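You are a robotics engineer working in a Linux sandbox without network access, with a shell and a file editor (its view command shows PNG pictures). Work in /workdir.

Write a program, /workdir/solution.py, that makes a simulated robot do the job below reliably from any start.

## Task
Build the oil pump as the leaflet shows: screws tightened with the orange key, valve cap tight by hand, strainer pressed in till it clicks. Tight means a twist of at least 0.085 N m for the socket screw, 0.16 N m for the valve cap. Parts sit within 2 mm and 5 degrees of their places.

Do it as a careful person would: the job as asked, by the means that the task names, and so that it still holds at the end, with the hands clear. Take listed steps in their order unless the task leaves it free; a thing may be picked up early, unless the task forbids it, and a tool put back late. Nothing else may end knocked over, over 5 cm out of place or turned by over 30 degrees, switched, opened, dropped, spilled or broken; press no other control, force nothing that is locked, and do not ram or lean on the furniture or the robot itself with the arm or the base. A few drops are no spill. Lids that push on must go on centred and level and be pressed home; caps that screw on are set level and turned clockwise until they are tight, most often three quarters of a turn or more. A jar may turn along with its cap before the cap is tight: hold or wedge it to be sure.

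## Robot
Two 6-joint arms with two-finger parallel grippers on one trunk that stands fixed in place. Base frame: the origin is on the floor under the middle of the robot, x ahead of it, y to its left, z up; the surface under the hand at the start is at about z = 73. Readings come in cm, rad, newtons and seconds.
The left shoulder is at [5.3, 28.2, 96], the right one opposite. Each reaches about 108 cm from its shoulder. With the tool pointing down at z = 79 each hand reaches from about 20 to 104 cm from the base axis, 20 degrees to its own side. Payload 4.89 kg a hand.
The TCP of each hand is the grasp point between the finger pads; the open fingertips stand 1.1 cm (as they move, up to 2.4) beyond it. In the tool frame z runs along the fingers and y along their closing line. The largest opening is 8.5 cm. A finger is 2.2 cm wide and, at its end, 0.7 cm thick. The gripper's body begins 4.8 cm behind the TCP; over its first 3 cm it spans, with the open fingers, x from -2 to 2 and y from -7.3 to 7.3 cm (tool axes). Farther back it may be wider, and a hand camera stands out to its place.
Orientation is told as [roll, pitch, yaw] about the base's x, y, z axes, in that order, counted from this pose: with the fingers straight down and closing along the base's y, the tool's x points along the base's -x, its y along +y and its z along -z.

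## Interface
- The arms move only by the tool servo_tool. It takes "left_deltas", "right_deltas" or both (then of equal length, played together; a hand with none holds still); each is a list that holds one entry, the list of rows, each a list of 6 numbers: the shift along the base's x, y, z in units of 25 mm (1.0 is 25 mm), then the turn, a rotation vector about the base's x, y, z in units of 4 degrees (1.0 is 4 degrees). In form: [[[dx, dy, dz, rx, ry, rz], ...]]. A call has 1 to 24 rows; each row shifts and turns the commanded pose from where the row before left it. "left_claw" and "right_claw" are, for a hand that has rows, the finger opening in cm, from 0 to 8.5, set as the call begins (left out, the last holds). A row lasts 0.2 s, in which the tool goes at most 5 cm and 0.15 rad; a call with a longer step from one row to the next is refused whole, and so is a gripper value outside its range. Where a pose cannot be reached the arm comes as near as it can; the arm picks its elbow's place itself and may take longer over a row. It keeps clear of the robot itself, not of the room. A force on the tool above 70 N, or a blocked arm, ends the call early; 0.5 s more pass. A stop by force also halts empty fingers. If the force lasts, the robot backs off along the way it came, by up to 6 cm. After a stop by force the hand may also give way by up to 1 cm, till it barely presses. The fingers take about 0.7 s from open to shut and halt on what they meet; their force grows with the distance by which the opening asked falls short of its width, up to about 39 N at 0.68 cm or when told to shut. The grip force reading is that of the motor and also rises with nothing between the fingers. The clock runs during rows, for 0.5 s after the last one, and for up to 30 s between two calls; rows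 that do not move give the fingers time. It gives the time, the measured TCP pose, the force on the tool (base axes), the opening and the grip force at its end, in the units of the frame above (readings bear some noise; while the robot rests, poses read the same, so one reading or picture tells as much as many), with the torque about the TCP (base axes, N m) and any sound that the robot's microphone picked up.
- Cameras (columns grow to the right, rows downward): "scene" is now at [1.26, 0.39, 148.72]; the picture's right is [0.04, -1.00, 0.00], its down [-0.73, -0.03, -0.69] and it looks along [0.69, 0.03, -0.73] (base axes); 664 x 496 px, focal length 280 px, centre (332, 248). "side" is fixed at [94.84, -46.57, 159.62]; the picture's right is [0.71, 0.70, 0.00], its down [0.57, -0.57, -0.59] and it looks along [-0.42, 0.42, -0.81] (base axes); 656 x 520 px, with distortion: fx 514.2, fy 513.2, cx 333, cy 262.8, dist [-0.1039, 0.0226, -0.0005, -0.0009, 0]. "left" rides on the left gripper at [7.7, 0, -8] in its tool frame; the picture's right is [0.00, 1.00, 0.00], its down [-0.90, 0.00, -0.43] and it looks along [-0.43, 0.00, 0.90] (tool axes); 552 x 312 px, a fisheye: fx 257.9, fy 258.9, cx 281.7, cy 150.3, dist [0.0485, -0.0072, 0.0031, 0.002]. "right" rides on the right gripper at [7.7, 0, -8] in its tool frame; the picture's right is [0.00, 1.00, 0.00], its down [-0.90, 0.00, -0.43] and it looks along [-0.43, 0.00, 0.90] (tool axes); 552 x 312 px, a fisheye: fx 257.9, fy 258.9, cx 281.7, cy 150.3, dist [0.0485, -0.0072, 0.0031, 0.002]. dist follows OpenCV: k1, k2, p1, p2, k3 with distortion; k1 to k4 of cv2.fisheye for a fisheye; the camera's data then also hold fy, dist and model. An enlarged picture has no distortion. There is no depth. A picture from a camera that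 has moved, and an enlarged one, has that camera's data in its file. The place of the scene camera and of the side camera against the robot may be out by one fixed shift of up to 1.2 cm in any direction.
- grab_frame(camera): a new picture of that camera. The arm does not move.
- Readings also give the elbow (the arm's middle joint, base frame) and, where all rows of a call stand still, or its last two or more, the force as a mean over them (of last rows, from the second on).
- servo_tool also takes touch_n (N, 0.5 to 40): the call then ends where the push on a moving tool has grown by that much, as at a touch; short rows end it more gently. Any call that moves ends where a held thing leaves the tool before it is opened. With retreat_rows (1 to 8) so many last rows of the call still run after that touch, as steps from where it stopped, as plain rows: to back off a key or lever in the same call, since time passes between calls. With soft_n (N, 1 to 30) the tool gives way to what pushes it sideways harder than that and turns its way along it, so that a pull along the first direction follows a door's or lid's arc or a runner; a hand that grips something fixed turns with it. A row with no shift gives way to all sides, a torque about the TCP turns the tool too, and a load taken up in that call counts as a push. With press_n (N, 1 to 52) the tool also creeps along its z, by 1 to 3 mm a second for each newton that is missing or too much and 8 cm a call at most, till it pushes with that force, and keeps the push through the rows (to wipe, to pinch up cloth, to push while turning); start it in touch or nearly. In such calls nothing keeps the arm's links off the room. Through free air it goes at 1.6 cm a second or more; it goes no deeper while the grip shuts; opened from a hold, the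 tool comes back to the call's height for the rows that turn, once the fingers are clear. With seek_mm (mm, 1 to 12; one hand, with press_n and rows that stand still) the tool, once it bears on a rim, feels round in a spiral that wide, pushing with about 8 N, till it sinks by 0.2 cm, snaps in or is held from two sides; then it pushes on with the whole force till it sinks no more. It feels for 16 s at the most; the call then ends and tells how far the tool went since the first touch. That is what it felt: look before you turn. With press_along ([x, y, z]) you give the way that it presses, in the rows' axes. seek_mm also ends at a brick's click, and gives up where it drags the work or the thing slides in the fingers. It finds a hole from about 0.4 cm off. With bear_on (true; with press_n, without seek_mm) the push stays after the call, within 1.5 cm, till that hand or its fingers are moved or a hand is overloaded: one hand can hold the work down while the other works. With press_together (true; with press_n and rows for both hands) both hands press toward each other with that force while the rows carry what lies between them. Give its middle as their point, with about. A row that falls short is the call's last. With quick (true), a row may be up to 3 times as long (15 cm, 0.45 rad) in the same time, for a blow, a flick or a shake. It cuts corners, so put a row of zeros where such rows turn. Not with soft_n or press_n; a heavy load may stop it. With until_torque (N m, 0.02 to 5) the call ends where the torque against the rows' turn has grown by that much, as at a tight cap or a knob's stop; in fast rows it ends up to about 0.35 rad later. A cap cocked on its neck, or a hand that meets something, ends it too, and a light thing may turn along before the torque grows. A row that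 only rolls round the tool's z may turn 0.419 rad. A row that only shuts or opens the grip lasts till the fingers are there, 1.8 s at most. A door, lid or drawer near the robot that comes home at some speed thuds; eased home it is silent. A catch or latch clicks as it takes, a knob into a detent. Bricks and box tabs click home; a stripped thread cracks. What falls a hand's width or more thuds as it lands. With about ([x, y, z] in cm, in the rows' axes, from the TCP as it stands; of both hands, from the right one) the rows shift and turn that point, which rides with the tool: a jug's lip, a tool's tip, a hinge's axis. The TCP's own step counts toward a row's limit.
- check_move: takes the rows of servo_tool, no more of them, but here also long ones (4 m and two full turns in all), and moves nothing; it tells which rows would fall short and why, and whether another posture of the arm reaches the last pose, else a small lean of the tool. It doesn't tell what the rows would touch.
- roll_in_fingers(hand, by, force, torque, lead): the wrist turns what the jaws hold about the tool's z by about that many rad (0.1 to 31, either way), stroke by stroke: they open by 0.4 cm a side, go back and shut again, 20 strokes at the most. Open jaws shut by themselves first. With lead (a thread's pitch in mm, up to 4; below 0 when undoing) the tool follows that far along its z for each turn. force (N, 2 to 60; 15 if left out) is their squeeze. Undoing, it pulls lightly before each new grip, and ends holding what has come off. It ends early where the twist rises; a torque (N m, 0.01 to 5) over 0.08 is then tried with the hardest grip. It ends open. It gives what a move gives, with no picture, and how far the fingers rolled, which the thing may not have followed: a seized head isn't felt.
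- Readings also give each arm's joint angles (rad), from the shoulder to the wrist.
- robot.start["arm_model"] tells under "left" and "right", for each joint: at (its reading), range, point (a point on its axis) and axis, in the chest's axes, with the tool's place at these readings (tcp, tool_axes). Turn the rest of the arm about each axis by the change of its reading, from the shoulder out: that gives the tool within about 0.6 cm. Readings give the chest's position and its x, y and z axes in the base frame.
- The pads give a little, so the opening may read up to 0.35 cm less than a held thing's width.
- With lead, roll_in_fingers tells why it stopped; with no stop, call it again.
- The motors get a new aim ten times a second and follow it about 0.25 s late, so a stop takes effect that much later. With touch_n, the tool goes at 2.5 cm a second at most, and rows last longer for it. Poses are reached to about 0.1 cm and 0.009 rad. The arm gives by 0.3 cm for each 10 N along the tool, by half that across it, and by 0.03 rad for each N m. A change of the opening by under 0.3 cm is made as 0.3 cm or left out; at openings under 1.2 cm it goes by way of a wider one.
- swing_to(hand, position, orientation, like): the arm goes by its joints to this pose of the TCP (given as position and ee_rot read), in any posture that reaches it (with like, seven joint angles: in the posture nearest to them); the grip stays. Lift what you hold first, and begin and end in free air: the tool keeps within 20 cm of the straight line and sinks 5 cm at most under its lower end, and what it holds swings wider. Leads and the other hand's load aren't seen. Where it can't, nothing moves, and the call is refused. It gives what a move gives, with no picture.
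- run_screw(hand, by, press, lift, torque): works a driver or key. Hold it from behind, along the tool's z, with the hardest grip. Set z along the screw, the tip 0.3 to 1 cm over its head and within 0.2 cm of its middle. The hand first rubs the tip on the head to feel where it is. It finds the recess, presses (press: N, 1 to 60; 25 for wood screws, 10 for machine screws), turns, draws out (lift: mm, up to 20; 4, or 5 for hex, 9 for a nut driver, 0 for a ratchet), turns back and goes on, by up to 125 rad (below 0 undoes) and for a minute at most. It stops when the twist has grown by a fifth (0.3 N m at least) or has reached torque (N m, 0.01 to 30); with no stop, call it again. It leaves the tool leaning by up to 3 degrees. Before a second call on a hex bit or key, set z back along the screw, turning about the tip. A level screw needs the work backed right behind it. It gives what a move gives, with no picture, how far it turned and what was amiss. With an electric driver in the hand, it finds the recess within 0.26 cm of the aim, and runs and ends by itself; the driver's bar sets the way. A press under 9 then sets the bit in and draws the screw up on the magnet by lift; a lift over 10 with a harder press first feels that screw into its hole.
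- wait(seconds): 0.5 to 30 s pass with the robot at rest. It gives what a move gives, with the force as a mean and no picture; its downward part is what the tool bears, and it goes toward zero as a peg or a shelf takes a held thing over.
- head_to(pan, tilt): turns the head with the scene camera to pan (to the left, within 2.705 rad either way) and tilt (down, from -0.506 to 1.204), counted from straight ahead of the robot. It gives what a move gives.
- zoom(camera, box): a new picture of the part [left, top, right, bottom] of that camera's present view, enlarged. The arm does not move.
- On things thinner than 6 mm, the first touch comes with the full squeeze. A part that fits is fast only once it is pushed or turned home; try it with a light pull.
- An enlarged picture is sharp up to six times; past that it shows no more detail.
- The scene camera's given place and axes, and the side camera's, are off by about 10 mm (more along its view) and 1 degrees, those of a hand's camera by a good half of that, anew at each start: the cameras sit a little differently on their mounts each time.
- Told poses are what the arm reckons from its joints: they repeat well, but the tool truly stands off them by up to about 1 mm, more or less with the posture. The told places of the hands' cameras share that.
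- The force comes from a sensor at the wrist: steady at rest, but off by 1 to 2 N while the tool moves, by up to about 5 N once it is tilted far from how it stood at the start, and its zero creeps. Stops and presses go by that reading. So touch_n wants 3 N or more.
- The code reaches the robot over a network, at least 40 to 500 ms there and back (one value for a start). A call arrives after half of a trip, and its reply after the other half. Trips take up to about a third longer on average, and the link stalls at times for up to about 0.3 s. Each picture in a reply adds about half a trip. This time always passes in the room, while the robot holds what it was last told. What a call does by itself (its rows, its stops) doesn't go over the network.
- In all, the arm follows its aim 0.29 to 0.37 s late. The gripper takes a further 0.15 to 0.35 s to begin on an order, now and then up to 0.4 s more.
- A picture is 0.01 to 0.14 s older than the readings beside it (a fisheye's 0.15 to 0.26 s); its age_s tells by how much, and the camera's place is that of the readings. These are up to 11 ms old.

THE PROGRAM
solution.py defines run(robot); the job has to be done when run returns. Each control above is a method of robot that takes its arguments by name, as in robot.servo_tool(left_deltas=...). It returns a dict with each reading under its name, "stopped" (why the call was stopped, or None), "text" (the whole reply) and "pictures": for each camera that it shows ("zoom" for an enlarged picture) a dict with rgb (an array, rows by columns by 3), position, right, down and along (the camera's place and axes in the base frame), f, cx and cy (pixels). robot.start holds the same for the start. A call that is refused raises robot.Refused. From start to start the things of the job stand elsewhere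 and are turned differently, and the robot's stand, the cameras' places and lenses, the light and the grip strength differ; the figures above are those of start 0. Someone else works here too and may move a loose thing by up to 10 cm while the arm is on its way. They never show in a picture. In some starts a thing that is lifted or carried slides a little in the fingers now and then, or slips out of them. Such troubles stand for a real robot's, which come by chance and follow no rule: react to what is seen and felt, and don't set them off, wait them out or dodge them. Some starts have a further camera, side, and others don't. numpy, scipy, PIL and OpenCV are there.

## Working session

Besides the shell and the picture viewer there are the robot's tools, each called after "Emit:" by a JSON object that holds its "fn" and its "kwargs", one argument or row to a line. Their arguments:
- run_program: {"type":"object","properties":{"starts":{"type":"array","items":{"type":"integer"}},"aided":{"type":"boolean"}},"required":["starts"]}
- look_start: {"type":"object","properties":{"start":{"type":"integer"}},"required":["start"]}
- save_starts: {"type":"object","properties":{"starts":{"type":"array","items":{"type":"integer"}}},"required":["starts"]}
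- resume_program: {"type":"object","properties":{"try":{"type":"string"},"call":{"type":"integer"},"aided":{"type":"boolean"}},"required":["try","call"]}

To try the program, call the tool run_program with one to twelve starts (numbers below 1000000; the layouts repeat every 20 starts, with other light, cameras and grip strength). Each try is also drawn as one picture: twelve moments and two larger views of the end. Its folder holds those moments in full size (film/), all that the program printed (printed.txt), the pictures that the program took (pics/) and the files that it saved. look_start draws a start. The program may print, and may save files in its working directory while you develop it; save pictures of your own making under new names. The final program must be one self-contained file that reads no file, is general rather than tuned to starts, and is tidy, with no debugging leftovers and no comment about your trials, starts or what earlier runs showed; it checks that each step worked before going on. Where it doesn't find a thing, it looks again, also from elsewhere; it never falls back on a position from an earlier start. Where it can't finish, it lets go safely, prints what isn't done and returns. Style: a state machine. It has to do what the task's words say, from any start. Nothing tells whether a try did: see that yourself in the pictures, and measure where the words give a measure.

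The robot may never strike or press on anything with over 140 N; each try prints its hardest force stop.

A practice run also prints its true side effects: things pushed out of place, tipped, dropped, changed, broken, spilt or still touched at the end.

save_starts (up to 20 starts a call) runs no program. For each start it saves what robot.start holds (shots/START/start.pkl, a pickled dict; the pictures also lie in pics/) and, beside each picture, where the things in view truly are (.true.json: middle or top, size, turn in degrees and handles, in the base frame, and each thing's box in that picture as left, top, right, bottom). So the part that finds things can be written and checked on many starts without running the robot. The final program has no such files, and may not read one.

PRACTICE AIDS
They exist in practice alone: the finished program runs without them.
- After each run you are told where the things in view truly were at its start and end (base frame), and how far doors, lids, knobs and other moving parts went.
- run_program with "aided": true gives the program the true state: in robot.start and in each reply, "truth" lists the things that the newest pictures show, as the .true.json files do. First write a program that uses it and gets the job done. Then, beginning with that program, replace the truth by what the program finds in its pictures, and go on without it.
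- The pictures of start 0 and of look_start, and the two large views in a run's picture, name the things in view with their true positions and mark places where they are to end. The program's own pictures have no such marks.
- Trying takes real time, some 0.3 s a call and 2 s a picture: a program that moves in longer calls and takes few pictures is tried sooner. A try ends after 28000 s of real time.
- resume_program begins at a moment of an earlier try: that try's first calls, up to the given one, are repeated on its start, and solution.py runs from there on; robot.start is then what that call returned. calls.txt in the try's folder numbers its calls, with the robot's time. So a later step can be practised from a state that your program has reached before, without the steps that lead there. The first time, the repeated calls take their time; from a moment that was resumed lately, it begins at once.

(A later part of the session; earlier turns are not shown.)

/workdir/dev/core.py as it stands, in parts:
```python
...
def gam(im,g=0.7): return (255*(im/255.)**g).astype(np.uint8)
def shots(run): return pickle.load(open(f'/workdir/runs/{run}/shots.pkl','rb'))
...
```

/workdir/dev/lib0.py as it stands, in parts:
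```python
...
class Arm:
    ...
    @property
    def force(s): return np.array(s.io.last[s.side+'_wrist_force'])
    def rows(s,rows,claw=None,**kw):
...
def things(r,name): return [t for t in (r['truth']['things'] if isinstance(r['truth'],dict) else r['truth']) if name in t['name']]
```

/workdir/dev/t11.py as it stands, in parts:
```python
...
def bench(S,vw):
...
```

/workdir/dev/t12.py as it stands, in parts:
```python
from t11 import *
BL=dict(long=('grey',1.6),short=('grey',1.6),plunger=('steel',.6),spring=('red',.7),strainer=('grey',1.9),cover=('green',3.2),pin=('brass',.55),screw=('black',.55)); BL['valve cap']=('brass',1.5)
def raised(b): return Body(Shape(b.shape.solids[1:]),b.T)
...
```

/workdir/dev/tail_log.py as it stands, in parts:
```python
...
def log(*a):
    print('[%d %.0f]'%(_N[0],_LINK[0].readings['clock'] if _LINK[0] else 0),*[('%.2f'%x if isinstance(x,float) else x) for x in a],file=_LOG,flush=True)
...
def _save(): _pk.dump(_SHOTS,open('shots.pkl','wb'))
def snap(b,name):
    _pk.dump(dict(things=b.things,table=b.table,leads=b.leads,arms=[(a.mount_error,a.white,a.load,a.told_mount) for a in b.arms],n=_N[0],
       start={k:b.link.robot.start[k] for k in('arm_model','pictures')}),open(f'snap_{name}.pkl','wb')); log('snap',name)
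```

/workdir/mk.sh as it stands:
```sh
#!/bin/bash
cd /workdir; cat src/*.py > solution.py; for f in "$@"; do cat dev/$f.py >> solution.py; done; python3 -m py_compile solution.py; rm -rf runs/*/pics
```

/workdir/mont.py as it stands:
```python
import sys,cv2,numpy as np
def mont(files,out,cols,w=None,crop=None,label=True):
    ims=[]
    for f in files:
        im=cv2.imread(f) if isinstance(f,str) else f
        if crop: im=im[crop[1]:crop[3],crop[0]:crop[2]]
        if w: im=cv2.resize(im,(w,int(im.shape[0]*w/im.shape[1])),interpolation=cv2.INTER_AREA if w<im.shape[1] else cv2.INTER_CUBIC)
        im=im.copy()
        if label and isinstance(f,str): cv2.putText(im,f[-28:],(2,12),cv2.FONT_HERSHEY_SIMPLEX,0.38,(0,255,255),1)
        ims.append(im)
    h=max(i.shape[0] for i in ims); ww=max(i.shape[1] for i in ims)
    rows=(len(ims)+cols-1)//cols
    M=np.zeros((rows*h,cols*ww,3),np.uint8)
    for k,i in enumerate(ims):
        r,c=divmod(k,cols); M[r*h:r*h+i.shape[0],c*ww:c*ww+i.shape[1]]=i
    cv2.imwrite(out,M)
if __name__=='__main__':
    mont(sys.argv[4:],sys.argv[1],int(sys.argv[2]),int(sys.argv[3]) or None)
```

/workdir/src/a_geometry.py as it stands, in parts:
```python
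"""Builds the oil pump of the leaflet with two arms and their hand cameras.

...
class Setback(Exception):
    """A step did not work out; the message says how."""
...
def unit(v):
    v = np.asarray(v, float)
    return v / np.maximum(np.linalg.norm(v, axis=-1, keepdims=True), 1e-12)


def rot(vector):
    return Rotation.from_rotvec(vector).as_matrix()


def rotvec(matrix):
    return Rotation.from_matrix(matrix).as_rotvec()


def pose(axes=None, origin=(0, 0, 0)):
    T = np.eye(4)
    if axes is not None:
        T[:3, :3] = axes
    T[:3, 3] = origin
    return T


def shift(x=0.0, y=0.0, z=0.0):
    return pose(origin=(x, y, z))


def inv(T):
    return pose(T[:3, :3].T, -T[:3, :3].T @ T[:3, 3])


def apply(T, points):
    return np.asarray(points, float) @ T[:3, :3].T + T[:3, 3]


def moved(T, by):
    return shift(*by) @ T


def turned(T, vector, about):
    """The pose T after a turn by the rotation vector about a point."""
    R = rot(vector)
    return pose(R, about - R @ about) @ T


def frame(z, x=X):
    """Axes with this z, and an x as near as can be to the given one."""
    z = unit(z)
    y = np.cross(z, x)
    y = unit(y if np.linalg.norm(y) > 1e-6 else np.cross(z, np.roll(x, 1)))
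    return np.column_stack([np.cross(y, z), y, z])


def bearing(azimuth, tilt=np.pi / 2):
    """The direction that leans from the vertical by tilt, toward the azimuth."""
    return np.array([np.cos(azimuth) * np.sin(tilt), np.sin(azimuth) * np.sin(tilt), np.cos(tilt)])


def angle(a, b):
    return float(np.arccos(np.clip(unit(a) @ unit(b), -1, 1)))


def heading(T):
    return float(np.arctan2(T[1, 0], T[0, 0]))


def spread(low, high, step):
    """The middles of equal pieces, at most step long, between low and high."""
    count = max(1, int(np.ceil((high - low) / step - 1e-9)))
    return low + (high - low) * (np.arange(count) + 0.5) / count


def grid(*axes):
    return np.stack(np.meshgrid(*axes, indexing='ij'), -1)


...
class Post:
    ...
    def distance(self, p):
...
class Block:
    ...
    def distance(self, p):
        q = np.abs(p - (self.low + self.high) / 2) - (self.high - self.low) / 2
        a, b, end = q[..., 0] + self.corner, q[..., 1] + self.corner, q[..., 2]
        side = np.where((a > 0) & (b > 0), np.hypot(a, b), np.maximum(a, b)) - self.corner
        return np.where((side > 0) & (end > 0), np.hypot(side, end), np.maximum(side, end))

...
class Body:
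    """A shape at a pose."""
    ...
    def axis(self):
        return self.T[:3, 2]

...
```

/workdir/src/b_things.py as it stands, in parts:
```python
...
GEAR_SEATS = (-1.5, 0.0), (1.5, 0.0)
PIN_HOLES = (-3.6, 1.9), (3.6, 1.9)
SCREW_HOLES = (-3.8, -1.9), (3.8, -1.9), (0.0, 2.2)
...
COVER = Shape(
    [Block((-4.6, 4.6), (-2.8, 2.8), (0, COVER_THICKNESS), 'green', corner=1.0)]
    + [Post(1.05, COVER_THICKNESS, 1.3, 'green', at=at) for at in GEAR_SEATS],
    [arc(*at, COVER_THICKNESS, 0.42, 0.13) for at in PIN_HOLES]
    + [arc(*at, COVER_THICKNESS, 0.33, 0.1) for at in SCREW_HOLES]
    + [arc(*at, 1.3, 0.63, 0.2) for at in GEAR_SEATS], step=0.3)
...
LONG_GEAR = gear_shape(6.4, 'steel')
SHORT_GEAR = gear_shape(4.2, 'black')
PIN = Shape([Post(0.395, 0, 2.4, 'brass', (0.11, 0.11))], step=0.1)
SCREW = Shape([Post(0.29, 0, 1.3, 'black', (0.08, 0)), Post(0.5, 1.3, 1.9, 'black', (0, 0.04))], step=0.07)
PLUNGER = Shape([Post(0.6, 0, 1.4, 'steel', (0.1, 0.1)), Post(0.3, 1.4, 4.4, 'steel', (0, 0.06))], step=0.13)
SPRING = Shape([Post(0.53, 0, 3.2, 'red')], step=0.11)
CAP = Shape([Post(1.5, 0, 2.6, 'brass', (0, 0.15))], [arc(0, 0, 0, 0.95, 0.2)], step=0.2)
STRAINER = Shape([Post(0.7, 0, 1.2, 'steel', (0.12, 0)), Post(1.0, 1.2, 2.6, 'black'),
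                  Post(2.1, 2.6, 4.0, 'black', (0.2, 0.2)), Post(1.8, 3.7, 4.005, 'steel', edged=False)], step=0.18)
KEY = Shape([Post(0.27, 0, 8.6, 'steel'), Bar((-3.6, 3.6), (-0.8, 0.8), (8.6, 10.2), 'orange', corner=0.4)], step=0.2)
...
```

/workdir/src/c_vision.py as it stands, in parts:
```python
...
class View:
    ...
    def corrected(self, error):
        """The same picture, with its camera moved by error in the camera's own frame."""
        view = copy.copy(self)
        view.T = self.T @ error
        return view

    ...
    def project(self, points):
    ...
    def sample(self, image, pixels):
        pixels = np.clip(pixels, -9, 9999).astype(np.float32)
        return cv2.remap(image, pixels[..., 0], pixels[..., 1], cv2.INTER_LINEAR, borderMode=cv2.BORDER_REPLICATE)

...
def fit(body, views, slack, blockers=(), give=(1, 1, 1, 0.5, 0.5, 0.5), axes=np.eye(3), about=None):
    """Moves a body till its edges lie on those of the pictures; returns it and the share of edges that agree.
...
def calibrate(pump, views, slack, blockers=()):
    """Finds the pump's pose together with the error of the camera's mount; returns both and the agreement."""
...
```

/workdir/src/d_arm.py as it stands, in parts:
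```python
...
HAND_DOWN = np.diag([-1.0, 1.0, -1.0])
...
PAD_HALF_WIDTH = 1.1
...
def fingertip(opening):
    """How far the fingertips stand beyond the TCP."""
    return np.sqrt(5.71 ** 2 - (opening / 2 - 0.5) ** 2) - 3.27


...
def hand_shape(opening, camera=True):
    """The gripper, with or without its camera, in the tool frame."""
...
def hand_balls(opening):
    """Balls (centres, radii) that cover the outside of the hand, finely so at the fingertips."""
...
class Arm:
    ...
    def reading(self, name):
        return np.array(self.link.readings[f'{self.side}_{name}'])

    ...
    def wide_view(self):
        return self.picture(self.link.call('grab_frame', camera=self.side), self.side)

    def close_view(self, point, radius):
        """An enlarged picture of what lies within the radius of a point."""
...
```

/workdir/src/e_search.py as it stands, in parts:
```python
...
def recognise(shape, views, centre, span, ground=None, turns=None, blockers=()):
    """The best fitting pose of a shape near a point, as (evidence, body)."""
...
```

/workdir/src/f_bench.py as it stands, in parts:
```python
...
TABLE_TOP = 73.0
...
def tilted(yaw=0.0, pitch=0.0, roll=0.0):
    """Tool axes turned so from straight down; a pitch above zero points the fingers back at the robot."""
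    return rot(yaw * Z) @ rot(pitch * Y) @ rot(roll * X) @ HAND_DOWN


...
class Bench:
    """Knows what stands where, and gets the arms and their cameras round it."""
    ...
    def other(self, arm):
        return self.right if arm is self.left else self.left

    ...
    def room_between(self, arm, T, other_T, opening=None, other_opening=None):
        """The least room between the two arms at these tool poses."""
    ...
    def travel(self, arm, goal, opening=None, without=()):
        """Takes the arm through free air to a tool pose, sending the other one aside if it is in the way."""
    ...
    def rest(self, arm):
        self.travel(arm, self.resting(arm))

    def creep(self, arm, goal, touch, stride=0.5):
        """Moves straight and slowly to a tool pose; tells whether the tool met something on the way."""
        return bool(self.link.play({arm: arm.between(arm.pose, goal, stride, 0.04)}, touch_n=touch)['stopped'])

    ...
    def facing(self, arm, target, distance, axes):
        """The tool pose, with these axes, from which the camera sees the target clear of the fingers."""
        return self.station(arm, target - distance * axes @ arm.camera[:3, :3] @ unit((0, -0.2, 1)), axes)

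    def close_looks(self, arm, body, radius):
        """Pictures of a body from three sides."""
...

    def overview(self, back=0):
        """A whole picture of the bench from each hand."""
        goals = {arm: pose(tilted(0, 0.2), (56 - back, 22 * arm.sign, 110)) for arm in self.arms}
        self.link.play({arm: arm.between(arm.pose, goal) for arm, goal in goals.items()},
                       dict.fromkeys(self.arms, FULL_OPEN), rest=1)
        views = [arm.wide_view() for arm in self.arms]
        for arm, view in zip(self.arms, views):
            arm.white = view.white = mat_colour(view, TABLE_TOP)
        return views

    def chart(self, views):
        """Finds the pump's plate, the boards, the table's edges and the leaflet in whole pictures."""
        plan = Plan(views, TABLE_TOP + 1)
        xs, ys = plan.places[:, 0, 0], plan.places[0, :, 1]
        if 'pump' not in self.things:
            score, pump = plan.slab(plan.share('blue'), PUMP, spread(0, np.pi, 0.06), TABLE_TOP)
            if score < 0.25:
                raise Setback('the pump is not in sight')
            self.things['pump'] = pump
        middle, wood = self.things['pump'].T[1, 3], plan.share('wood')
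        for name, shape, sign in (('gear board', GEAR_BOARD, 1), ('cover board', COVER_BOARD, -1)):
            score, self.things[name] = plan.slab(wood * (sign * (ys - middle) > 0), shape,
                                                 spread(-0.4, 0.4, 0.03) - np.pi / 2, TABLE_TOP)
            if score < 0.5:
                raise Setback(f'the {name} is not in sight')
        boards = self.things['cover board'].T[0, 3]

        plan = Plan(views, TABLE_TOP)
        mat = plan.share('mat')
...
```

```bash
cd /workdir; cat runs/005_start2/log.txt; sed -n 1,40p runs/005_start2/replies.txt | cut -c1-400 | head -30
cat > src/g_hands.py <<'E'


# ------------------------------------------------------------------ handling

class Kind:
    """A kind of part.

    blob: the stuff and radius by which it shows from afar. top: the width, and the height of the
    fingertips on the part, for a grip along its axis. flank: the width, and the stretch of the
    part, for a grip from the side that leaves the top free for the other hand.
    """

    def __init__(self, name, shape, side, blob, top, flank=None):
        self.name, self.shape, self.side, self.blob, self.top, self.flank = name, shape, side, blob, top, flank

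    def top_grip(self, spin, short=0.0):
        """The tool's pose in the part's frame."""
        width, tips = self.top
        return pose(rot(spin * Z) @ HAND_DOWN, (tips + short + fingertip(width)) * Z)

    def flank_grip(self, slant, depth, roll, camera):
        """The tool's pose in the part's frame, with the pads' corner so deep past the axis."""
        width, _, limit = self.flank
        ahead, upward = np.array([-np.sin(slant), 0, np.cos(slant)]), np.array([np.cos(slant), 0, np.sin(slant)])
        height = limit - depth * (ahead + upward)[2] + min(0, (1.3 + depth) * ahead[2])
        tcp = height * Z - (fingertip(width) - depth) * ahead - (PAD_HALF_WIDTH - depth) * upward
        return pose(rot(roll * Z)) @ pose(frame(ahead, camera * upward), tcp)


KINDS = {kind.name: kind for kind in (
    Kind('cover', COVER, 'right', ('green', 3.2), (5.6, 0.12)),
    Kind('cap', CAP, 'left', ('brass', 1.5), (3.0, 1.3), (3.0, 0.0, 1.05)),
    Kind('strainer', STRAINER, 'left', ('grey', 1.9), (4.2, 2.65), (2.0, 1.2, 2.25)),
    Kind('short gear', SHORT_GEAR, 'left', ('grey', 1.6), (1.2, 2.85), (3.3, 1.1, 2.45)),
    Kind('long gear', LONG_GEAR, 'left', ('grey', 1.6), (1.2, 4.2), (3.3, 1.1, 2.9)),
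    Kind('spring', SPRING, 'left', ('red', 0.7), (1.06, 2.1), (1.06, 0.0, 1.8)),
    Kind('plunger', PLUNGER, 'left', ('steel', 0.6), (0.6, 3.2), (1.2, 0.1, 1.8)),
    Kind('pin', PIN, 'right', ('brass', 0.55), (0.8, 1.5), (0.8, 0.1, 1.2)),
    Kind('screw', SCREW, 'right', ('black', 0.55), (1.0, 1.36), (0.58, 0.08, 1.1)),
    Kind('key', KEY, 'right', ('orange', 1.2), (1.6, 8.3)))}


class Grip:
    """A way to take a part: the tool's pose in its frame, the widths to come with and to end at, and its worth."""

    def __init__(self, G, opening, width, worth, style):
        self.G, self.opening, self.width, self.worth, self.style = G, opening, width, worth, style


def grips(kind, body):
    """The ways to take a part, whatever stands around it."""
    upright = body.T[2, :3]
    spins = spread(0, 2 * np.pi, 0.18) if kind.shape.round else (0, np.pi)
    width = kind.top[0]
    if upright[2] > 0.4:
        for spin, (play, cost), short in itertools.product(spins, ((1.3, 0), (0.6, 0.3)), (0, 0.2)):
            yield Grip(kind.top_grip(spin, short), width + play, width, 3 - cost - 2 * short, 'top')
    if kind.flank and upright[2] < 0.9:
        width, low, _ = kind.flank
        for slant, depth, roll, camera, (play, cost) in itertools.product(
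                np.radians([90, 101, 112, 78, 62, 45]), (0.9, 0.6, 0.44, 0.32, 0.22),
                spread(0, 2 * np.pi, 0.25), (-1, 1), ((1.1, 0), (0.6, 0.3))):
            G = kind.flank_grip(slant, depth, roll - 0.12 + np.arctan2(upright[1], upright[0]), camera)
            line = apply(inv(G), spread(low, kind.flank[2], 0.05)[:, None] * Z)
            held = 0.05 * np.sum((np.abs(line[:, 0]) < PAD_HALF_WIDTH - 0.05) & (line[:, 2] < fingertip(width) - 0.1))
            lean = angle(G[:3, 2], -upright)
            if held > 0.4 and lean < 1.15:
                worth = min(held, 1) + min(depth, 0.6) - 0.6 * abs(slant - np.pi / 2) - 0.3 * lean - 0.1 * camera - cost
                yield Grip(G, width + play, width, worth, 'flank')


def best_grip(bench, arm, kind, body, name, shun=()):
    """The grip with the most worth and room, or None."""
    best, most = None, -np.inf
    for grip in sorted(grips(kind, body), key=lambda grip: -grip.worth):
        if grip.worth + 2 < most:
            break
        T = body.T @ grip.G
        score = grip.worth - 0.08 * abs(arm.spin(T))
        score -= sum(np.linalg.norm(rotvec(T[:3, :3].T @ other[:3, :3])) < 0.15 for other in shun) * 0.7
        points, radii = hand_balls(round(grip.width + 0.25, 1))
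        if score + 2 < most or (body.distance(apply(T, points)) - radii).min() < 0:
            continue

        def room(back, opening):
            return bench.room(arm, T @ shift(z=-back), opening, [name], alone=True)

        if room(0, grip.width) < 0.02 or room(0, grip.opening) < 0.02 or room(2, grip.opening) < 0.2:
            continue
        score += 3 * min(room(0.25, grip.opening), 0.3) + 1.5 * min(room(0.6, grip.opening), 0.6)
        score += 0.2 * min(room(3.5, grip.opening), 1)
        if len(bench.leads):
            score -= 1.5 * (hand_shape(grip.opening).distance(apply(inv(T), bench.leads)).min() < 0.1)
        if score > most:
            best, most = grip, score
    return best


def settled(body):
    """The body, set exactly upright if it is so within the error of the pictures."""
    if angle(body.axis, Z) * body.shape.reach > 0.11:
        return body
    return body.at(turned(body.T, np.cross(body.axis, Z), body.middle))


def take(bench, arm, kind, name, views, shun):
    """Picks a part up; returns the grip."""
    body = bench.things[name]
    grip = best_grip(bench, arm, kind, body, name, shun)
    if grip is None:
        return None
    bench.travel(arm, body.T @ grip.G @ shift(z=-3.5), grip.opening)
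    view = arm.close_view(body.middle, 1.5 * body.shape.reach)
    seen, agree = fit(body, [view, view, *views], 0.15, give=(0.2, 0.2, 0.2, 0.03, 0.03, 0.03))
    log('take', grip.style, grip.opening, 'refit', seen.middle - body.middle, agree, fit(seen, [view], 0.05)[1])
    body = settled(seen)
    T = body.T @ grip.G
    shun.append(T)
    bench.creep(arm, T @ shift(z=-0.4), 5)
    met = bench.creep(arm, T, 3, 0.1)
    log('down', met, apply(inv(T), arm.pose[:3, 3]))
    arm.grip(0)
    log('width', arm.opening, arm.reading('finger_force'), arm.reading('wrist_force'))
    arm.load = body.at(inv(arm.pose) @ body.T)
    del bench.things[name]
    bench.link.play({arm: arm.between(arm.pose, moved(arm.pose, 3 * unit(Z - T[:3, 2])), 1.0)})
    log('lifted', arm.opening, arm.reading('wrist_force'))
    return grip


def hand_over(bench, giver, kind):
    """Passes a part, held by its flank, to the other hand, which takes it by its top; returns that arm."""
    taker, load = bench.other(giver), giver.load
    width = kind.top[0]
    opening = width + 1.1
    boards = bench.things['cover board'].T[0, 3]
    plans = []
    for rise, azimuth, lean, twist in itertools.product((7, 12), (1.57, 1.25, 1.0), (0.8, 0.6, 1.0, 1.2), (0, 0.3, -0.3)):
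        along = bearing(-giver.sign * azimuth, np.pi - lean)
        toward = frame(along, Z) @ rot(twist * Z)
        axes = toward @ frame(Z, load.axis).T
        place = np.array([max(boards - 26, 40), bench.things['pump'].T[1, 3] * 0.5, TABLE_TOP + rise])
        A = pose(axes, place - axes @ load.middle)
        if bench.room(giver, A, alone=True) < 1.5:
            continue
        part = A @ load.T
        for quarter, (play, cost) in itertools.product(range(4), ((1.1, 0), (0.6, 0.3))):
            across = inv(load.T)[:3, 1]
            G = kind.top_grip(np.arctan2(across[1], across[0]) + quarter * np.pi / 2)
            B = part @ G
            between = bench.room_between(taker, B, A, width + play)
            if between > 0.05 and min(bench.room(taker, B @ shift(z=-back), width + play, alone=True) for back in (0, 10)) > 1.5:
                cost += 0.03 * rise + 0.5 * (quarter % 2) + abs(twist) + abs(azimuth - 1.57) * 0.3 + abs(lean - 0.8)
                plans.append((cost + 0.05 * abs(taker.spin(B)) - 2 * min(between, 0.25), A, G, width + play, between))
        if len(plans) > 10:
            break
    if not plans:
        raise Setback('the hands cannot meet')
    _, A, G, opening, between = min(plans, key=lambda plan: plan[0])
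    bench.travel(giver, A)
    part = load.at(giver.pose @ load.T)
    fingers = [Body(hand_shape(giver.opening, False), giver.pose)]
    views = []
    for x, y, z in ((-1, -5, -9), (-1, 5, -9), (-7, 0, -10)):
        T = part.T @ G @ shift(x, y, z)
        if bench.room(taker, T, max(opening, 4)) > 1:
            bench.travel(taker, T, max(opening, 4))
            views.append(taker.close_view(part.middle, 2 + part.shape.reach))
    seen, agree = fit(part, views, 0.35, fingers, give=(0.3, 0.15, 0.3, 0.02, 0.15, 0.02), axes=giver.pose[:3, :3])
    log('handover', between, opening, 'seen', (seen.middle - part.middle) @ giver.pose[:3, :3], np.degrees(angle(seen.axis, part.axis)), agree)
    bench.travel(taker, seen.T @ G @ shift(z=-2.5), opening)
    views.append(taker.close_view(part.middle, 2 + part.shape.reach))
    part, agree = fit(seen, views, 0.1, fingers, give=(0.2, 0.2, 0.2, 0.02, 0.05, 0.02), axes=giver.pose[:3, :3])
    log('again', (part.middle - seen.middle) @ giver.pose[:3, :3], agree)
    B = part.T @ G
    met = bench.creep(taker, B, 4, 0.3)
    log('in', met, apply(inv(B), taker.pose[:3, 3]))
    taker.grip(0)
    log('width', taker.opening, taker.reading('wrist_force'), giver.reading('wrist_force'))
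    taker.load = part.at(inv(taker.pose) @ part.T)
    giver.grip(giver.opening + 1.2)
    giver.load = None
    bench.link.play({giver: giver.between(giver.pose, giver.pose @ shift(z=-5), 1.5)})
    bench.rest(giver)
    return taker
E
cat >> dev/tail_log.py <<'E'
class _Wrap:
    def __init__(s,r,st): s._r=r; s.start={**r.start,**st}
    def __getattr__(s,n): return getattr(s._r,n)
def restore(robot,path):
    class U(_pk.Unpickler):
        def find_class(s,m,n): return globals()[n] if m=='<run_path>' else super().find_class(m,n)
    d=U(open(path,'rb')).load(); b=Bench(_Wrap(robot,d['start'])); b.things,b.table,b.leads=d['things'],d['table'],d['leads']; _N[0]=d['n']
    for a,x in zip(b.arms,d['arms']): a.mount_error,a.white,a.load,a.told_mount=x
    _LINK[0]=b.link
    return b
def truth(b,name):
    r=b.link.readings.get('truth') or []
    return [t for t in r if name in t['name'] and 'board' not in t['name']]
E
cat > dev/e3.py <<'E'
TN={'long gear':'long','short gear':'short','cap':'valve cap'}
def setup(robot):
    b=Bench(robot); L,R=b.arms
    _TAG[0]='overview'; V=b.overview(); T0={}
    b.chart(V)
    for i,a in enumerate(b.arms):
        _TAG[0]='calib'; b.rest(b.other(a)); e=b.calibrate(a); V[i]=V[i].corrected(e); log(a.side,e[:3,3],b.things['pump'].T[:3,3],np.degrees(heading(b.things['pump'].T)))
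    b.chart(V)
    for s in _SHOTS:
        for t in s['truth']: T0[t['name'],tuple(t['centre'])]=t
    for n,k in KINDS.items():
        for i,t in enumerate([t for t in T0.values() if TN.get(n,n) in t['name'] and 'board' not in t['name']]):
            A=rot(np.radians(t['yaw'])*Z); b.things[f'{n} {i}']=Body(k.shape,pose(A,t['centre']-A@k.shape.middle))
    log(list(b.things)); return b
def fetch(b,name):
    k=KINDS[name[:-2]]; arm=b.left if k.side=='left' else b.right; _TAG[0]=name; log('==',name)
    body=b.things[name]; V=b.close_looks(arm,body,body.shape.reach+2)
    e,seen=recognise(k.shape,V,body.middle,.6,TABLE_TOP,blockers=[b.things['cover board']] if name[:3]=='key' else ())
    log('seen',e,seen.middle-body.middle,np.degrees(angle(seen.axis,Z))); b.things[name]=settled(seen)
    g=take(b,arm,k,name,V,[])
    if g.style=='flank': arm=hand_over(b,arm,k)
    return arm,k
def hover(b,arm,k,at,mouth,yaws=None):
    """returns the tool pose with the part's origin at pump (at, 0)"""
    def tool(yaw):
        A=tilted(yaw); ld=arm.load
        A=rot(np.cross(A@ld.axis,Z))@A
        return pose(A,apply(b.things['pump'].T,(*at,0))-A@ld.T[:3,3])
    yaw=max(yaws if yaws is not None else spread(-1.6,1.6,.2),key=lambda y:min(b.room(arm,moved(tool(y),(mouth-.8)*Z),k.top[0]+1,loaded=False,alone=True),1.)-.1*abs(y))
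    b.travel(arm,moved(tool(yaw),(mouth+(1.2 if k.name!='cover' else 4.5))*Z))
    for i in range(2):
        v=arm.close_view(apply(arm.pose@arm.load.T,(0,0,k.shape.high[2]*.3)),k.shape.reach+1.5); w=arm.close_view(b.things['pump'].middle,9)
        held=arm.load.at(arm.pose@arm.load.T); other=[x for n,x in b.things.items() if n.startswith('set')]
        p,a=fit(b.things['pump'],[w],.25,[held]+other,give=(.3,.3,.03,1e-4,1e-4,.02))
        h,a2=fit(held,[v if k.name!='cover' else w],.3,give=(.2,.05,.1,.01,.03,.01),axes=arm.pose[:3,:3],about=np.array([0,0,k.top[1]+.4]))
        log('hover pump',p.T[:3,3]-b.things['pump'].T[:3,3],a,'held',(h.T[:3,3]-held.T[:3,3])@arm.pose[:3,:3],np.degrees(rotvec(h.T[:3,:3]@held.T[:3,:3].T))@arm.pose[:3,:3],a2)
        b.things['pump']=p; arm.load=h.at(inv(arm.pose)@h.T)
        if i==0: b.creep(arm,moved(tool(yaw),(mouth+(.7 if k.name!='cover' else 4.2))*Z),5)
    return tool(yaw)
def depth(b,arm): return apply(inv(b.things['pump'].T),(arm.pose@arm.load.T)[:3,3])
def say(b,arm,what,r=None): log(what,depth(b,arm),'F',arm.reading('wrist_force'),'M',arm.reading('moment'),'w',arm.opening,(r['text'].split('\n')[0][:300] if r else ''))
def release(b,arm,k,name):
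    b.things['set '+name]=arm.load.at(arm.pose@arm.load.T); arm.load=None
    arm.grip(k.top[0]+1.); b.link.play({arm:arm.between(arm.pose,moved(arm.pose,5*Z),1.5)})
    arm.close_view(b.things['pump'].middle,9); P=truth(b,'oil pump')[0]
    Pm=pose(rot(heading(b.things['pump'].T)*Z),np.array(P['centre'])-3*Z)
    log('truth',[(apply(inv(Pm),t['centre'])-Z*t['size'][2]/2,t['tilt']) for t in truth(b,TN.get(k.name,k.name))]); snap(b,name.replace(' ','_'))
def insert(b,name,at,mouth,low,press,yaws=None):
    arm,k=fetch(b,name); T=hover(b,arm,k,at,mouth,yaws(b,arm) if yaws else None)
    met=b.creep(arm,moved(T,low*Z),4,.2); say(b,arm,'down %s'%met)
    if depth(b,arm)[2]>low+.15:
        r=b.link.play({arm:[]},rest=3,press_n=press,seek_mm=3); say(b,arm,'seek',r)
    return arm,k
def run(robot):
    try:
        b=setup(robot); snap(b,'setup')
        for name,at,mouth,low,press,yaws in (('long gear 0',GEAR_SEATS[0],4.6,1.8,8,None),('short gear 0',GEAR_SEATS[1],4.6,1.9,8,None),
                ('pin 0',PIN_HOLES[0],4.6,3.15,15,None),('pin 1',PIN_HOLES[1],4.6,3.15,15,None),
                ('cover 0',(0,0),4.6,4.4,15,lambda b,a:[(heading(b.things['pump'].T)-heading(pose(HAND_DOWN)@a.load.T)+np.pi)%(2*np.pi)-np.pi]),
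                ('screw 0',SCREW_HOLES[0],5.4,4.15,5,None)):
            arm,k=insert(b,name,at,mouth,low,press,yaws); release(b,arm,k,name)
    except Exception: _tb.print_exc()
    finally: _save()
E
./mk.sh tail_log e3
```

```text
[3 2] {'pump': array([62.2,  5. , 73. ]), 'gear board': array([69.4, 31. , 73. ]), 'cover board': array([ 71.4, -22.2,  73. ]), 'table': array([0., 0., 0.]), 'wall': array([0., 0., 0.]), 'back wall': array([0., 0., 0.]), 'leaflet': array([87. , 17.2, 73. ])}
[18 26] left [-0.62  0.98  0.38] [62.8   4.43 73.07] 23.44
[33 54] right [ 0.25 -0.13  0.78] [62.89  4.45 72.95] 23.66
--- 1 overview servo_tool {'left_deltas': 4, 'left_claw': 8.5, 'right_deltas': 4, 'right_claw': 8.5} 
 clock: 1.6
left_position: [55.96, 22.02, 110.04]
left_ee_rot: [0.002, 0.202, 0.0]
left_wrist_force: [-0.4, 0.0, 0.1]
left_moment: [0.0, -0.05, 0.0]
left_width: 8.53
left_finger_force: 0.1
left_joint angles: [0.119, 0.187, 0.0, 1.436, 1.421, 1.548, 0.117]
left_elbow: [13.69, 40.39, 137.8]
right_position: [55.96, -22.03, 110.02]
right_ee_rot: [-0.002, 0.199, 0.002]
right_wrist_force: [-0.7, 0.6, 0.3]
right_moment: [-0.11, -0.11, 0.01]
right_width: 8.53
right_finger_force: 0.1
right_joint angles: [0.119, 0.185, 0.0, 1.44, 1.426, 1.55, 0.115]
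right_elbow: [13.69, -40.4, 137.8]
left joints allow a turn about the tool's z of: [3.142, -2.793]
right joints allow a turn about the tool's z of: [2.793, -3.142]
chest position: [-0.02, -0.01, 95.99]
chest axes: [[1.0, -0.0001, 0.0002], [0.0001, 1.0, -0.0001], [-0.0002, 0.0001, 1.0]]
head pan, tilt: [-0.007, 0.86]
--- 2 overview grab_frame {'camera': 'left'} 
 taken
--- 3 overview grab_frame {'camera': 'right'} 
 taken
--- 4 calib servo_tool {'right_deltas': 7} 
 clock: 5.3
left_position: [55.95, 22.02, 110.0]
```

Emit:
{"fn": "run_program", "kwargs": {
  "starts": [2],
  "aided": true
}}

```text
start 2: the program ran to its end; ended at 53 s after 33 calls; force stops 0; side effects: none; picture: runs/006_start2/film.png
truly, at the start (base frame, cm): oil pump middle [62.8, 4.4, 76.0], turned 23.0 degrees; long-shafted pump gear middle [63.2, 43.4, 76.2], turned 108.0 degrees; short-shafted pump gear middle [59.1, 31.1, 76.0], turned -78.0 degrees; locating pin middle [82.1, -9.6, 75.1], turned 84.0 degrees; locating pin middle [59.8, -19.4, 75.1], turned 145.0 degrees; pump cover middle [72.8, -11.1, 74.8], turned 35.0 degrees; relief plunger middle [76.0, 29.5, 76.1], turned 28.0 degrees; relief spring middle [79.6, 29.9, 75.5], turned 165.0 degrees; socket screw middle [69.1, -22.7, 74.3], turned -102.0 degrees; socket screw middle [62.9, -29.7, 74.3], turned 31.0 degrees; socket screw middle [58.8, -34.3, 73.8], turned 127.0 degrees; valve cap middle [78.7, 35.0, 75.2], turned 154.0 degrees; oil strainer middle [70.7, 40.5, 75.9], turned 16.0 degrees; pump gear parts board middle [70.5, 30.0, 74.0], turned -87.0 degrees; t-handled hex key middle [75.2, -29.2, 79.0], turned -89.0 degrees; red test lead middle [70.3, 50.0, 73.3]
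truly, at the end (base frame, cm): oil pump middle [62.8, 4.4, 76.0], turned 23.0 degrees; long-shafted pump gear middle [63.2, 43.4, 76.2], turned 108.0 degrees; short-shafted pump gear middle [59.1, 31.1, 76.0], turned -78.0 degrees; locating pin middle [82.1, -9.6, 75.1], turned 84.0 degrees; locating pin middle [59.8, -19.4, 75.1], turned 145.0 degrees; pump cover middle [72.8, -11.1, 74.8], turned 35.0 degrees; relief plunger middle [76.0, 29.5, 76.1], turned 28.0 degrees; relief spring middle [79.6, 29.9, 75.5], turned 165.0 degrees; socket screw middle [69.1, -22.7, 74.3], turned -102.0 degrees; socket screw middle [62.9, -29.7, 74.3], turned 31.0 degrees; socket screw middle [58.8, -34.3, 73.8], turned 127.0 degrees; valve cap middle [78.7, 35.0, 75.2], turned 154.0 degrees; oil strainer middle [70.7, 40.5, 75.9], turned 16.0 degrees; pump gear parts board middle [70.5, 30.0, 74.0], turned -87.0 degrees; oil pump leaflet middle [97.2, 10.9, 86.3], turned -90.0 degrees; pump cover parts board middle [71.0, -22.3, 75.4], turned -89.0 degrees
Traceback (most recent call last):
  File "solution.py", line 1469, in run
    b=setup(robot); snap(b,'setup')
                    ~~~~^^^^^^^^^^^
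  File "solution.py", line 1399, in snap
    _pk.dump(dict(things=b.things,table=b.table,leads=b.leads,arms=[(a.mount_error,a.white,a.load,a.told_mount) for a in b.arms],n=_N[0],
    ~~~~~~~~^^^^^^^^^^^^^^^^^^^^^^^^^^^^^^^^^^^^^^^^^^^^^^^^^^^^^^^^^^^^^^^^^^^^^^^^^^^^^^^^^^^^^^^^^^^^^^^^^^^^^^^^^^^^^^^^^^^^^^^^^^^^^
_pickle.PicklingError: Can't pickle <class '<run_path>.Body'>: import of module '<run_path>' failed
```

```bash
cd /workdir; cat runs/006_start2/log.txt
```

```text
[18 26] left [-0.58  0.97  0.36] [62.8   4.44 73.08] 23.21
[33 52] right [ 0.22 -0.13  0.81] [62.89  4.44 72.92] 23.59
[33 52] ['pump', 'gear board', 'cover board', 'table', 'wall', 'back wall', 'leaflet', 'cover 0', 'cap 0', 'strainer 0', 'short gear 0', 'long gear 0', 'spring 0', 'plunger 0', 'pin 0', 'pin 1', 'screw 0', 'screw 1', 'screw 2', 'key 0']
```

```bash
cd /workdir; python3 - <<'E'
s=open('dev/tail_log.py').read()
s=s.replace("def snap(b,name):\n","def snap(b,name):\n    import types; m=_sys.modules[__name__]=types.ModuleType(__name__); m.__dict__.update(globals())\n")
s=s.replace("    _pk.dump(dict(things=b.things","    _pk.dump(dict(things={k:slim(v) for k,v in b.things.items()}").replace("def snap(b,name):","def slim(x):\n    s=copy.copy(x.shape); s._edges,s._surface,s._looks=None,{},{}; return Body(s,x.T)\ndef snap(b,name):")
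open('dev/tail_log.py','w').write(s)
E
./mk.sh tail_log e3
```

```text
(no output)
```

Emit:
{"fn": "run_program", "kwargs": {
  "starts": [2],
  "aided": true
}}

```text
start 2: the program ran to its end; ended at 127 s after 72 calls; force stops 0; side effects: none; picture: runs/007_start2/film.png
truly, at the start (base frame, cm): oil pump middle [62.8, 4.4, 76.0], turned 23.0 degrees; long-shafted pump gear middle [63.2, 43.4, 76.2], turned 108.0 degrees; short-shafted pump gear middle [59.1, 31.1, 76.0], turned -78.0 degrees; locating pin middle [82.1, -9.6, 75.1], turned 84.0 degrees; locating pin middle [59.8, -19.4, 75.1], turned 145.0 degrees; pump cover middle [72.8, -11.1, 74.8], turned 35.0 degrees; relief plunger middle [76.0, 29.5, 76.1], turned 28.0 degrees; relief spring middle [79.6, 29.9, 75.5], turned 165.0 degrees; socket screw middle [69.1, -22.7, 74.3], turned -102.0 degrees; socket screw middle [62.9, -29.7, 74.3], turned 31.0 degrees; socket screw middle [58.8, -34.3, 73.8], turned 127.0 degrees; valve cap middle [78.7, 35.0, 75.2], turned 154.0 degrees; oil strainer middle [70.7, 40.5, 75.9], turned 16.0 degrees; pump gear parts board middle [70.5, 30.0, 74.0], turned -87.0 degrees; t-handled hex key middle [75.2, -29.2, 79.0], turned -89.0 degrees; red test lead middle [70.3, 50.0, 73.3]
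truly, at the end (base frame, cm): oil pump middle [62.8, 4.4, 76.0], turned 23.0 degrees; long-shafted pump gear middle [61.4, 3.8, 78.2], turned 92.0 degrees; short-shafted pump gear middle [64.2, 38.4, 75.6], turned -72.0 degrees; locating pin middle [82.1, -9.6, 75.1], turned 84.0 degrees; locating pin middle [59.8, -19.4, 75.1], turned 145.0 degrees; pump cover middle [72.8, -11.1, 74.8], turned 35.0 degrees; relief plunger middle [76.0, 29.5, 76.1], turned 28.0 degrees; relief spring middle [79.6, 29.9, 75.5], turned 165.0 degrees; socket screw middle [69.1, -22.7, 74.3], turned -102.0 degrees; socket screw middle [62.9, -29.7, 74.3], turned 31.0 degrees; socket screw middle [58.8, -34.3, 73.8], turned 127.0 degrees; valve cap middle [78.7, 35.0, 75.2], turned 154.0 degrees; oil strainer middle [70.7, 40.5, 75.9], turned 16.0 degrees; pump gear parts board middle [70.5, 30.0, 74.0], turned -87.0 degrees; red test lead middle [70.3, 50.0, 73.3]; green test lead middle [70.3, 56.0, 73.3]
Traceback (most recent call last):
  File "solution.py", line 1477, in run
    arm,k=insert(b,name,at,mouth,low,press,yaws); release(b,arm,k,name)
          ~~~~~~^^^^^^^^^^^^^^^^^^^^^^^^^^^^^^^^
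  File "solution.py", line 1465, in insert
    arm,k=fetch(b,name); T=hover(b,arm,k,at,mouth,yaws(b,arm) if yaws else None)
                           ~~~~~^^^^^^^^^^^^^^^^^^^^^^^^^^^^^^^^^^^^^^^^^^^^^^^^
  File "solution.py", line 1446, in hover
    b.travel(arm,moved(tool(yaw),(mouth+(1.2 if k.name!='cover' else 4.5))*Z))
    ~~~~~~~~^^^^^^^^^^^^^^^^^^^^^^^^^^^^^^^^^^^^^^^^^^^^^^^^^^^^^^^^^^^^^^^^^^
  File "solution.py", line 1036, in travel
    self.follow(arm, path)
    ~~~~~~~~~~~^^^^^^^^^^^
  File "solution.py", line 1040, in follow
    raise Setback(f'the {arm.side} arm finds no clear way')
<run_path>.Setback: the left arm finds no clear way
```

```bash
cd /workdir; cat runs/007_start2/log.txt
```

```text
[18 26] left [-0.68  0.96  0.41] [62.8   4.44 73.03] 23.30
[33 54] right [ 0.24 -0.17  0.78] [62.88  4.44 72.94] 23.48
[33 54] ['pump', 'gear board', 'cover board', 'table', 'wall', 'back wall', 'leaflet', 'cover 0', 'cap 0', 'strainer 0', 'short gear 0', 'long gear 0', 'spring 0', 'plunger 0', 'pin 0', 'pin 1', 'screw 0', 'screw 1', 'screw 2', 'key 0']
[33 54] snap setup
[33 54] == long gear 0
[39 66] seen 0.81 [0.01 0.02 0.02] 0.05
[42 71] take top 2.50 refit [ 0.01 -0.01 -0.02] 0.55 0.65
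[44 75] down False [-0.04 -0.02 -0.  ]
[45 77] width 1.20 26.9 [-0.2 -0.4 -0.3]
[46 78] lifted 1.20 [ 0.1  0.1 -1.9]
[50 86] hover pump [-0.06  0.    0.02] 0.76 held [-0.01 -0.01  0.  ] [-0.01  0.2   0.  ] 0.65
[53 88] hover pump [ 0.01 -0.01  0.02] 0.80 held [ 0.   -0.02  0.01] [ 0.05 -0.01  0.  ] 0.64
[54 94] down True [-1.48 -0.    1.99] F [-0.1 -0.1  0. ] M [0.01 0.01 0.  ] w 1.20 
[55 102] seek [-1.44 -0.02  2.01] F [ 0.3 -0.8  0.8] M [ 0.03 -0.06 -0.02] w 1.20 clock: 102.0
[58 105] truth [(array([-1.52,  0.  ,  2.  ]), 0)]
[58 105] snap long_gear_0
[58 105] == short gear 0
[65 114] seen 0.94 [-0.07  0.06  0.02] 0.31
[68 119] take top 2.50 refit [ 0. -0.  0.] 0.37 0.03
[70 124] down False [ 0.01  0.01 -0.03]
[71 125] width 0.00 21.4 [ 0.2 -0.1 -0.2]
[72 126] lifted 0.00 [ 0.3 -0.2 -0.3]
```

```bash
cd /workdir; python3 - <<'E'
s=open('src/g_hands.py').read()
s=s.replace("    body = settled(seen)\n","    if fit(seen, [view], 0.05)[1] < 0.2:\n        return None\n    body = settled(seen)\n")
open('src/g_hands.py','w').write(s)
s=open('dev/e3.py').read()
s=s.replace("    if g.style=='flank'","""    if g is None:
        b.travel(arm,b.facing(arm,body.middle,35,tilted())); arm.wide_view(); t=min(truth(b,TN.get(k.name,k.name)),key=lambda t:np.linalg.norm(t['centre']-body.middle))
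        b.things[name]=body.at(moved(body.T,t['centre']-body.middle)); return fetch(b,name)
    if g.style=='flank'""")
s=s.replace("b=setup(robot); snap(b,'setup')","b=restore(robot,'/workdir/runs/007_start2/snap_long_gear_0.pkl')").replace("(('long gear 0',GEAR_SEATS[0],4.6,1.8,8,None),(","((")
open('dev/e3.py','w').write(s)
E
sed -n 54,60p runs/007_start2/calls.txt | cut -c1-150; grep -A22 -e '--- 55 ' runs/007_start2/replies.txt | grep -v -e '^left_' -e '^right' ; ./mk.sh tail_log e3
```

```text
54 93.9 s servo_tool
55 102.0 s servo_tool
56 103.4 s servo_tool
57 105.0 s servo_tool
58 105.3 s zoom
59 107.7 s servo_tool
60 110.2 s servo_tool
--- 55 long gear 0 servo_tool {'press_n': 8, 'seek_mm': 3, 'left_deltas': 3} 
 clock: 102.0
left joints allow a turn about the tool's z of: [3.316, -2.618]
the left tool went since the first touch: [0.05, 0.13, 0.01]
chest position: [0.0, -0.02, 95.99]
```

Emit:
{"fn": "resume_program", "kwargs": {
  "try": "007_start2",
  "call": 58,
  "aided": true
}}

```text
start 2: the program ran to its end; ended at 171 s after 42 calls; force stops 0; side effects: op idler is still touched; picture: runs/008_start2/film.png
truly, at the start (base frame, cm): oil pump middle [62.8, 4.4, 76.0], turned 23.0 degrees; long-shafted pump gear middle [63.2, 43.4, 76.2], turned 108.0 degrees; short-shafted pump gear middle [59.1, 31.1, 76.0], turned -78.0 degrees; locating pin middle [82.1, -9.6, 75.1], turned 84.0 degrees; locating pin middle [59.8, -19.4, 75.1], turned 145.0 degrees; pump cover middle [72.8, -11.1, 74.8], turned 35.0 degrees; relief plunger middle [76.0, 29.5, 76.1], turned 28.0 degrees; relief spring middle [79.6, 29.9, 75.5], turned 165.0 degrees; socket screw middle [69.1, -22.7, 74.3], turned -102.0 degrees; socket screw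 middle [62.9, -29.7, 74.3], turned 31.0 degrees; socket screw middle [58.8, -34.3, 73.8], turned 127.0 degrees; valve cap middle [78.7, 35.0, 75.2], turned 154.0 degrees; oil strainer middle [70.7, 40.5, 75.9], turned 16.0 degrees; pump gear parts board middle [70.5, 30.0, 74.0], turned -87.0 degrees; t-handled hex key middle [75.2, -29.2, 79.0], turned -89.0 degrees; red test lead middle [70.3, 50.0, 73.3]
truly, at the end (base frame, cm): oil pump middle [62.8, 4.4, 76.0], turned 23.0 degrees; long-shafted pump gear middle [61.4, 3.8, 78.2], turned 92.0 degrees; short-shafted pump gear middle [45.1, 2.2, 79.9], turned 152.0 degrees; locating pin middle [82.1, -9.6, 75.1], turned 84.0 degrees; locating pin middle [59.8, -19.4, 75.1], turned 145.0 degrees; pump cover middle [72.8, -11.1, 74.8], turned 35.0 degrees; relief plunger middle [76.0, 29.5, 76.1], turned 28.0 degrees; relief spring middle [79.6, 29.9, 75.5], turned 165.0 degrees; socket screw middle [69.1, -22.7, 74.3], turned -102.0 degrees; socket screw middle [62.9, -29.7, 74.3], turned 31.0 degrees; socket screw middle [58.8, -34.3, 73.8], turned 127.0 degrees; valve cap middle [78.7, 35.0, 75.2], turned 154.0 degrees; oil strainer middle [70.7, 40.5, 75.9], turned 16.0 degrees; pump cover parts board middle [71.0, -22.3, 75.4], turned -89.0 degrees; pump gear parts board middle [70.5, 30.0, 74.0], turned -87.0 degrees; t-handled hex key middle [75.2, -29.2, 79.0], turned -89.0 degrees
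Traceback (most recent call last):
  File "solution.py", line 1482, in run
    arm,k=insert(b,name,at,mouth,low,press,yaws); release(b,arm,k,name)
          ~~~~~~^^^^^^^^^^^^^^^^^^^^^^^^^^^^^^^^
  File "solution.py", line 1470, in insert
    arm,k=fetch(b,name); T=hover(b,arm,k,at,mouth,yaws(b,arm) if yaws else None)
                           ~~~~~^^^^^^^^^^^^^^^^^^^^^^^^^^^^^^^^^^^^^^^^^^^^^^^^
  File "solution.py", line 1451, in hover
    b.travel(arm,moved(tool(yaw),(mouth+(1.2 if k.name!='cover' else 4.5))*Z))
    ~~~~~~~~^^^^^^^^^^^^^^^^^^^^^^^^^^^^^^^^^^^^^^^^^^^^^^^^^^^^^^^^^^^^^^^^^^
  File "solution.py", line 1036, in travel
    self.follow(arm, path)
    ~~~~~~~~~~~^^^^^^^^^^^
  File "solution.py", line 1040, in follow
    raise Setback(f'the {arm.side} arm finds no clear way')
<run_path>.Setback: the right arm finds no clear way
```

```bash
cd /workdir; cat runs/008*/log.txt
```

```text
[58 105] == short gear 0
[65 114] seen 0.93 [-0.04  0.07 -0.08] 0.50
[68 119] take top 2.50 refit [-0. -0.  0.] 0.36 0.04
[70 121] == short gear 0
[77 130] seen 0.84 [-0.05  0.05  0.07] 91.19
[80 135] take flank 4.40 refit [ 0.   -0.01 -0.03] 0.44 0.55
[82 139] down False [0.   0.04 0.01]
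[83 141] width 3.49 26.6 [0.2 0.2 0.1]
[84 142] lifted 3.49 [ 0.2  0.  -1.7]
[92 156] handover 0.74 2.30 seen [0.17 0.12 0.09] 1.36 0.43
[95 159] again [-0.02 -0.    0.  ] 0.47
[96 162] in False [-0.05  0.1   0.02]
[97 164] width 1.20 [ 1.1 -0.7  1.3] [ 1.5 -2.3  1.2]
```

```bash
cd /workdir; python3 - <<'E'
s=open('dev/tail_log.py').read()
s=s.replace("n=_N[0],","n=_N[0],readings={k:v for k,v in b.link.readings.items() if k!='pictures'},")
s+='''
_route=Bench.route
def _r(self,arm,start,goal,without=()):
    p=_route(self,arm,start,goal,without)
    if p is None:
        def who(T):
            out={n:round(self.room(arm,T,without=[m for m in self.things if m!=n],alone=True),2) for n in self.things}
            return {n:v for n,v in out.items() if v<1.5}, round(self.room_between(arm,T,self.other(arm).pose),2), round(arm.spin(T),2)
        log('NO ROUTE',arm.side,start[:3,3],start[:3,2],who(start),goal[:3,3],goal[:3,2],who(goal))
    return p
Bench.route=_r
'''
open('dev/tail_log.py','w').write(s)
s=open('dev/e3.py').read()
s=s.replace("except Exception: _tb.print_exc()","except Exception: _tb.print_exc(limit=-2); snap(b,'crash')")
open('dev/e3.py','w').write(s)
E
cd dev; cat > t13.py <<'E'
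from core import *
S=shots('008_start2'); print([(s['call'],s['side']) for s in S])
mont([gam(view(s).rgb[...,::-1]) for s in S[-5:]],'../v/a.png',5,320)
E
python3 t13.py; grep -A9 -e '--- 100 ' ../runs/008_start2/replies.txt;  grep -A20 -e '--- 100 ' ../runs/008_start2/replies.txt | grep right_
```

```text
[(61, 'left'), (63, 'left'), (65, 'left'), (68, 'left'), (70, 'left'), (73, 'left'), (75, 'left'), (77, 'left'), (80, 'left'), (88, 'right'), (90, 'right'), (92, 'right'), (95, 'right')]
--- 100 short gear 0 servo_tool {'left_deltas': 15} 
 clock: 171.2
left_position: [40.06, 26.07, 102.11]
left_ee_rot: [-0.002, -0.005, -0.077]
left_wrist_force: [0.3, -0.6, 0.0]
left_moment: [0.11, 0.05, 0.02]
left_width: 4.68
left_finger_force: 0.2
left_joint angles: [0.072, -0.307, 0.0, 2.142, 1.84, 1.569, -0.003]
left_elbow: [-6.81, 42.2, 136.5]
right_position: [45.23, 0.18, 82.11]
right_ee_rot: [0.742, -0.002, 0.009]
right_wrist_force: [1.0, -0.7, 0.9]
right_moment: [-0.04, 0.1, 0.09]
right_width: 1.2
right_finger_force: 26.6
right_joint angles: [0.291, 0.49, 0.0, 2.248, 2.991, 0.866, 0.377]
right_elbow: [25.01, -35.6, 133.49]
```

View /workdir/v/a.png

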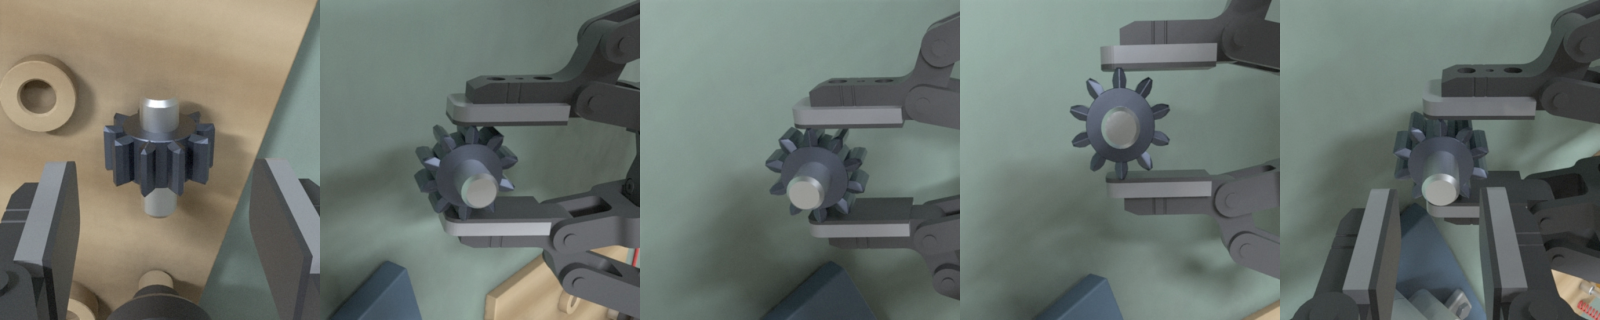

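```bash
cd /workdir/dev; cat > t13.py <<'E'
from core import *
S=shots('008_start2'); ims=[]
for s in S[-3:-1]:
    r=s['readings']; G=pose(Rotation.from_euler('xyz',r['left_ee_rot']).as_matrix()@HAND_DOWN,r['left_position']); v=view(s)
    for x in ((0.8,) if s is S[-3] else (0.8,1.1)):
      for sg in (1,-1):
        g=grid([sg*x],np.arange(-6,6,.02),np.arange(-7,3,.02))[0]
        if (apply(inv(G),v.eye)[0]*sg)<0: continue
        im=gam(v.sample(v.rgb,v.project(apply(G,g)))[...,::-1],.55).copy()
        for z in range(-7,3):
            cv2.putText(im,str(z),(int((z+7)*50),10),0,.35,(0,0,255))
            for y in range(-6,6): cv2.circle(im,(int((z+7)*50),int((y+6)*50)),1,(0,0,255),-1); cv2.putText(im,str(y),(0,int((y+6)*50)),0,.35,(0,0,255))
        ims.append(im)
    print(r['left_width'],fingertip(r['left_width']))
mont(ims,'../v/a.png',3)
E
python3 t13.py; cd ..; ./mk.sh tail_log e3
```

```text
3.49 2.3026183253476096
3.49 2.3026183253476096
```

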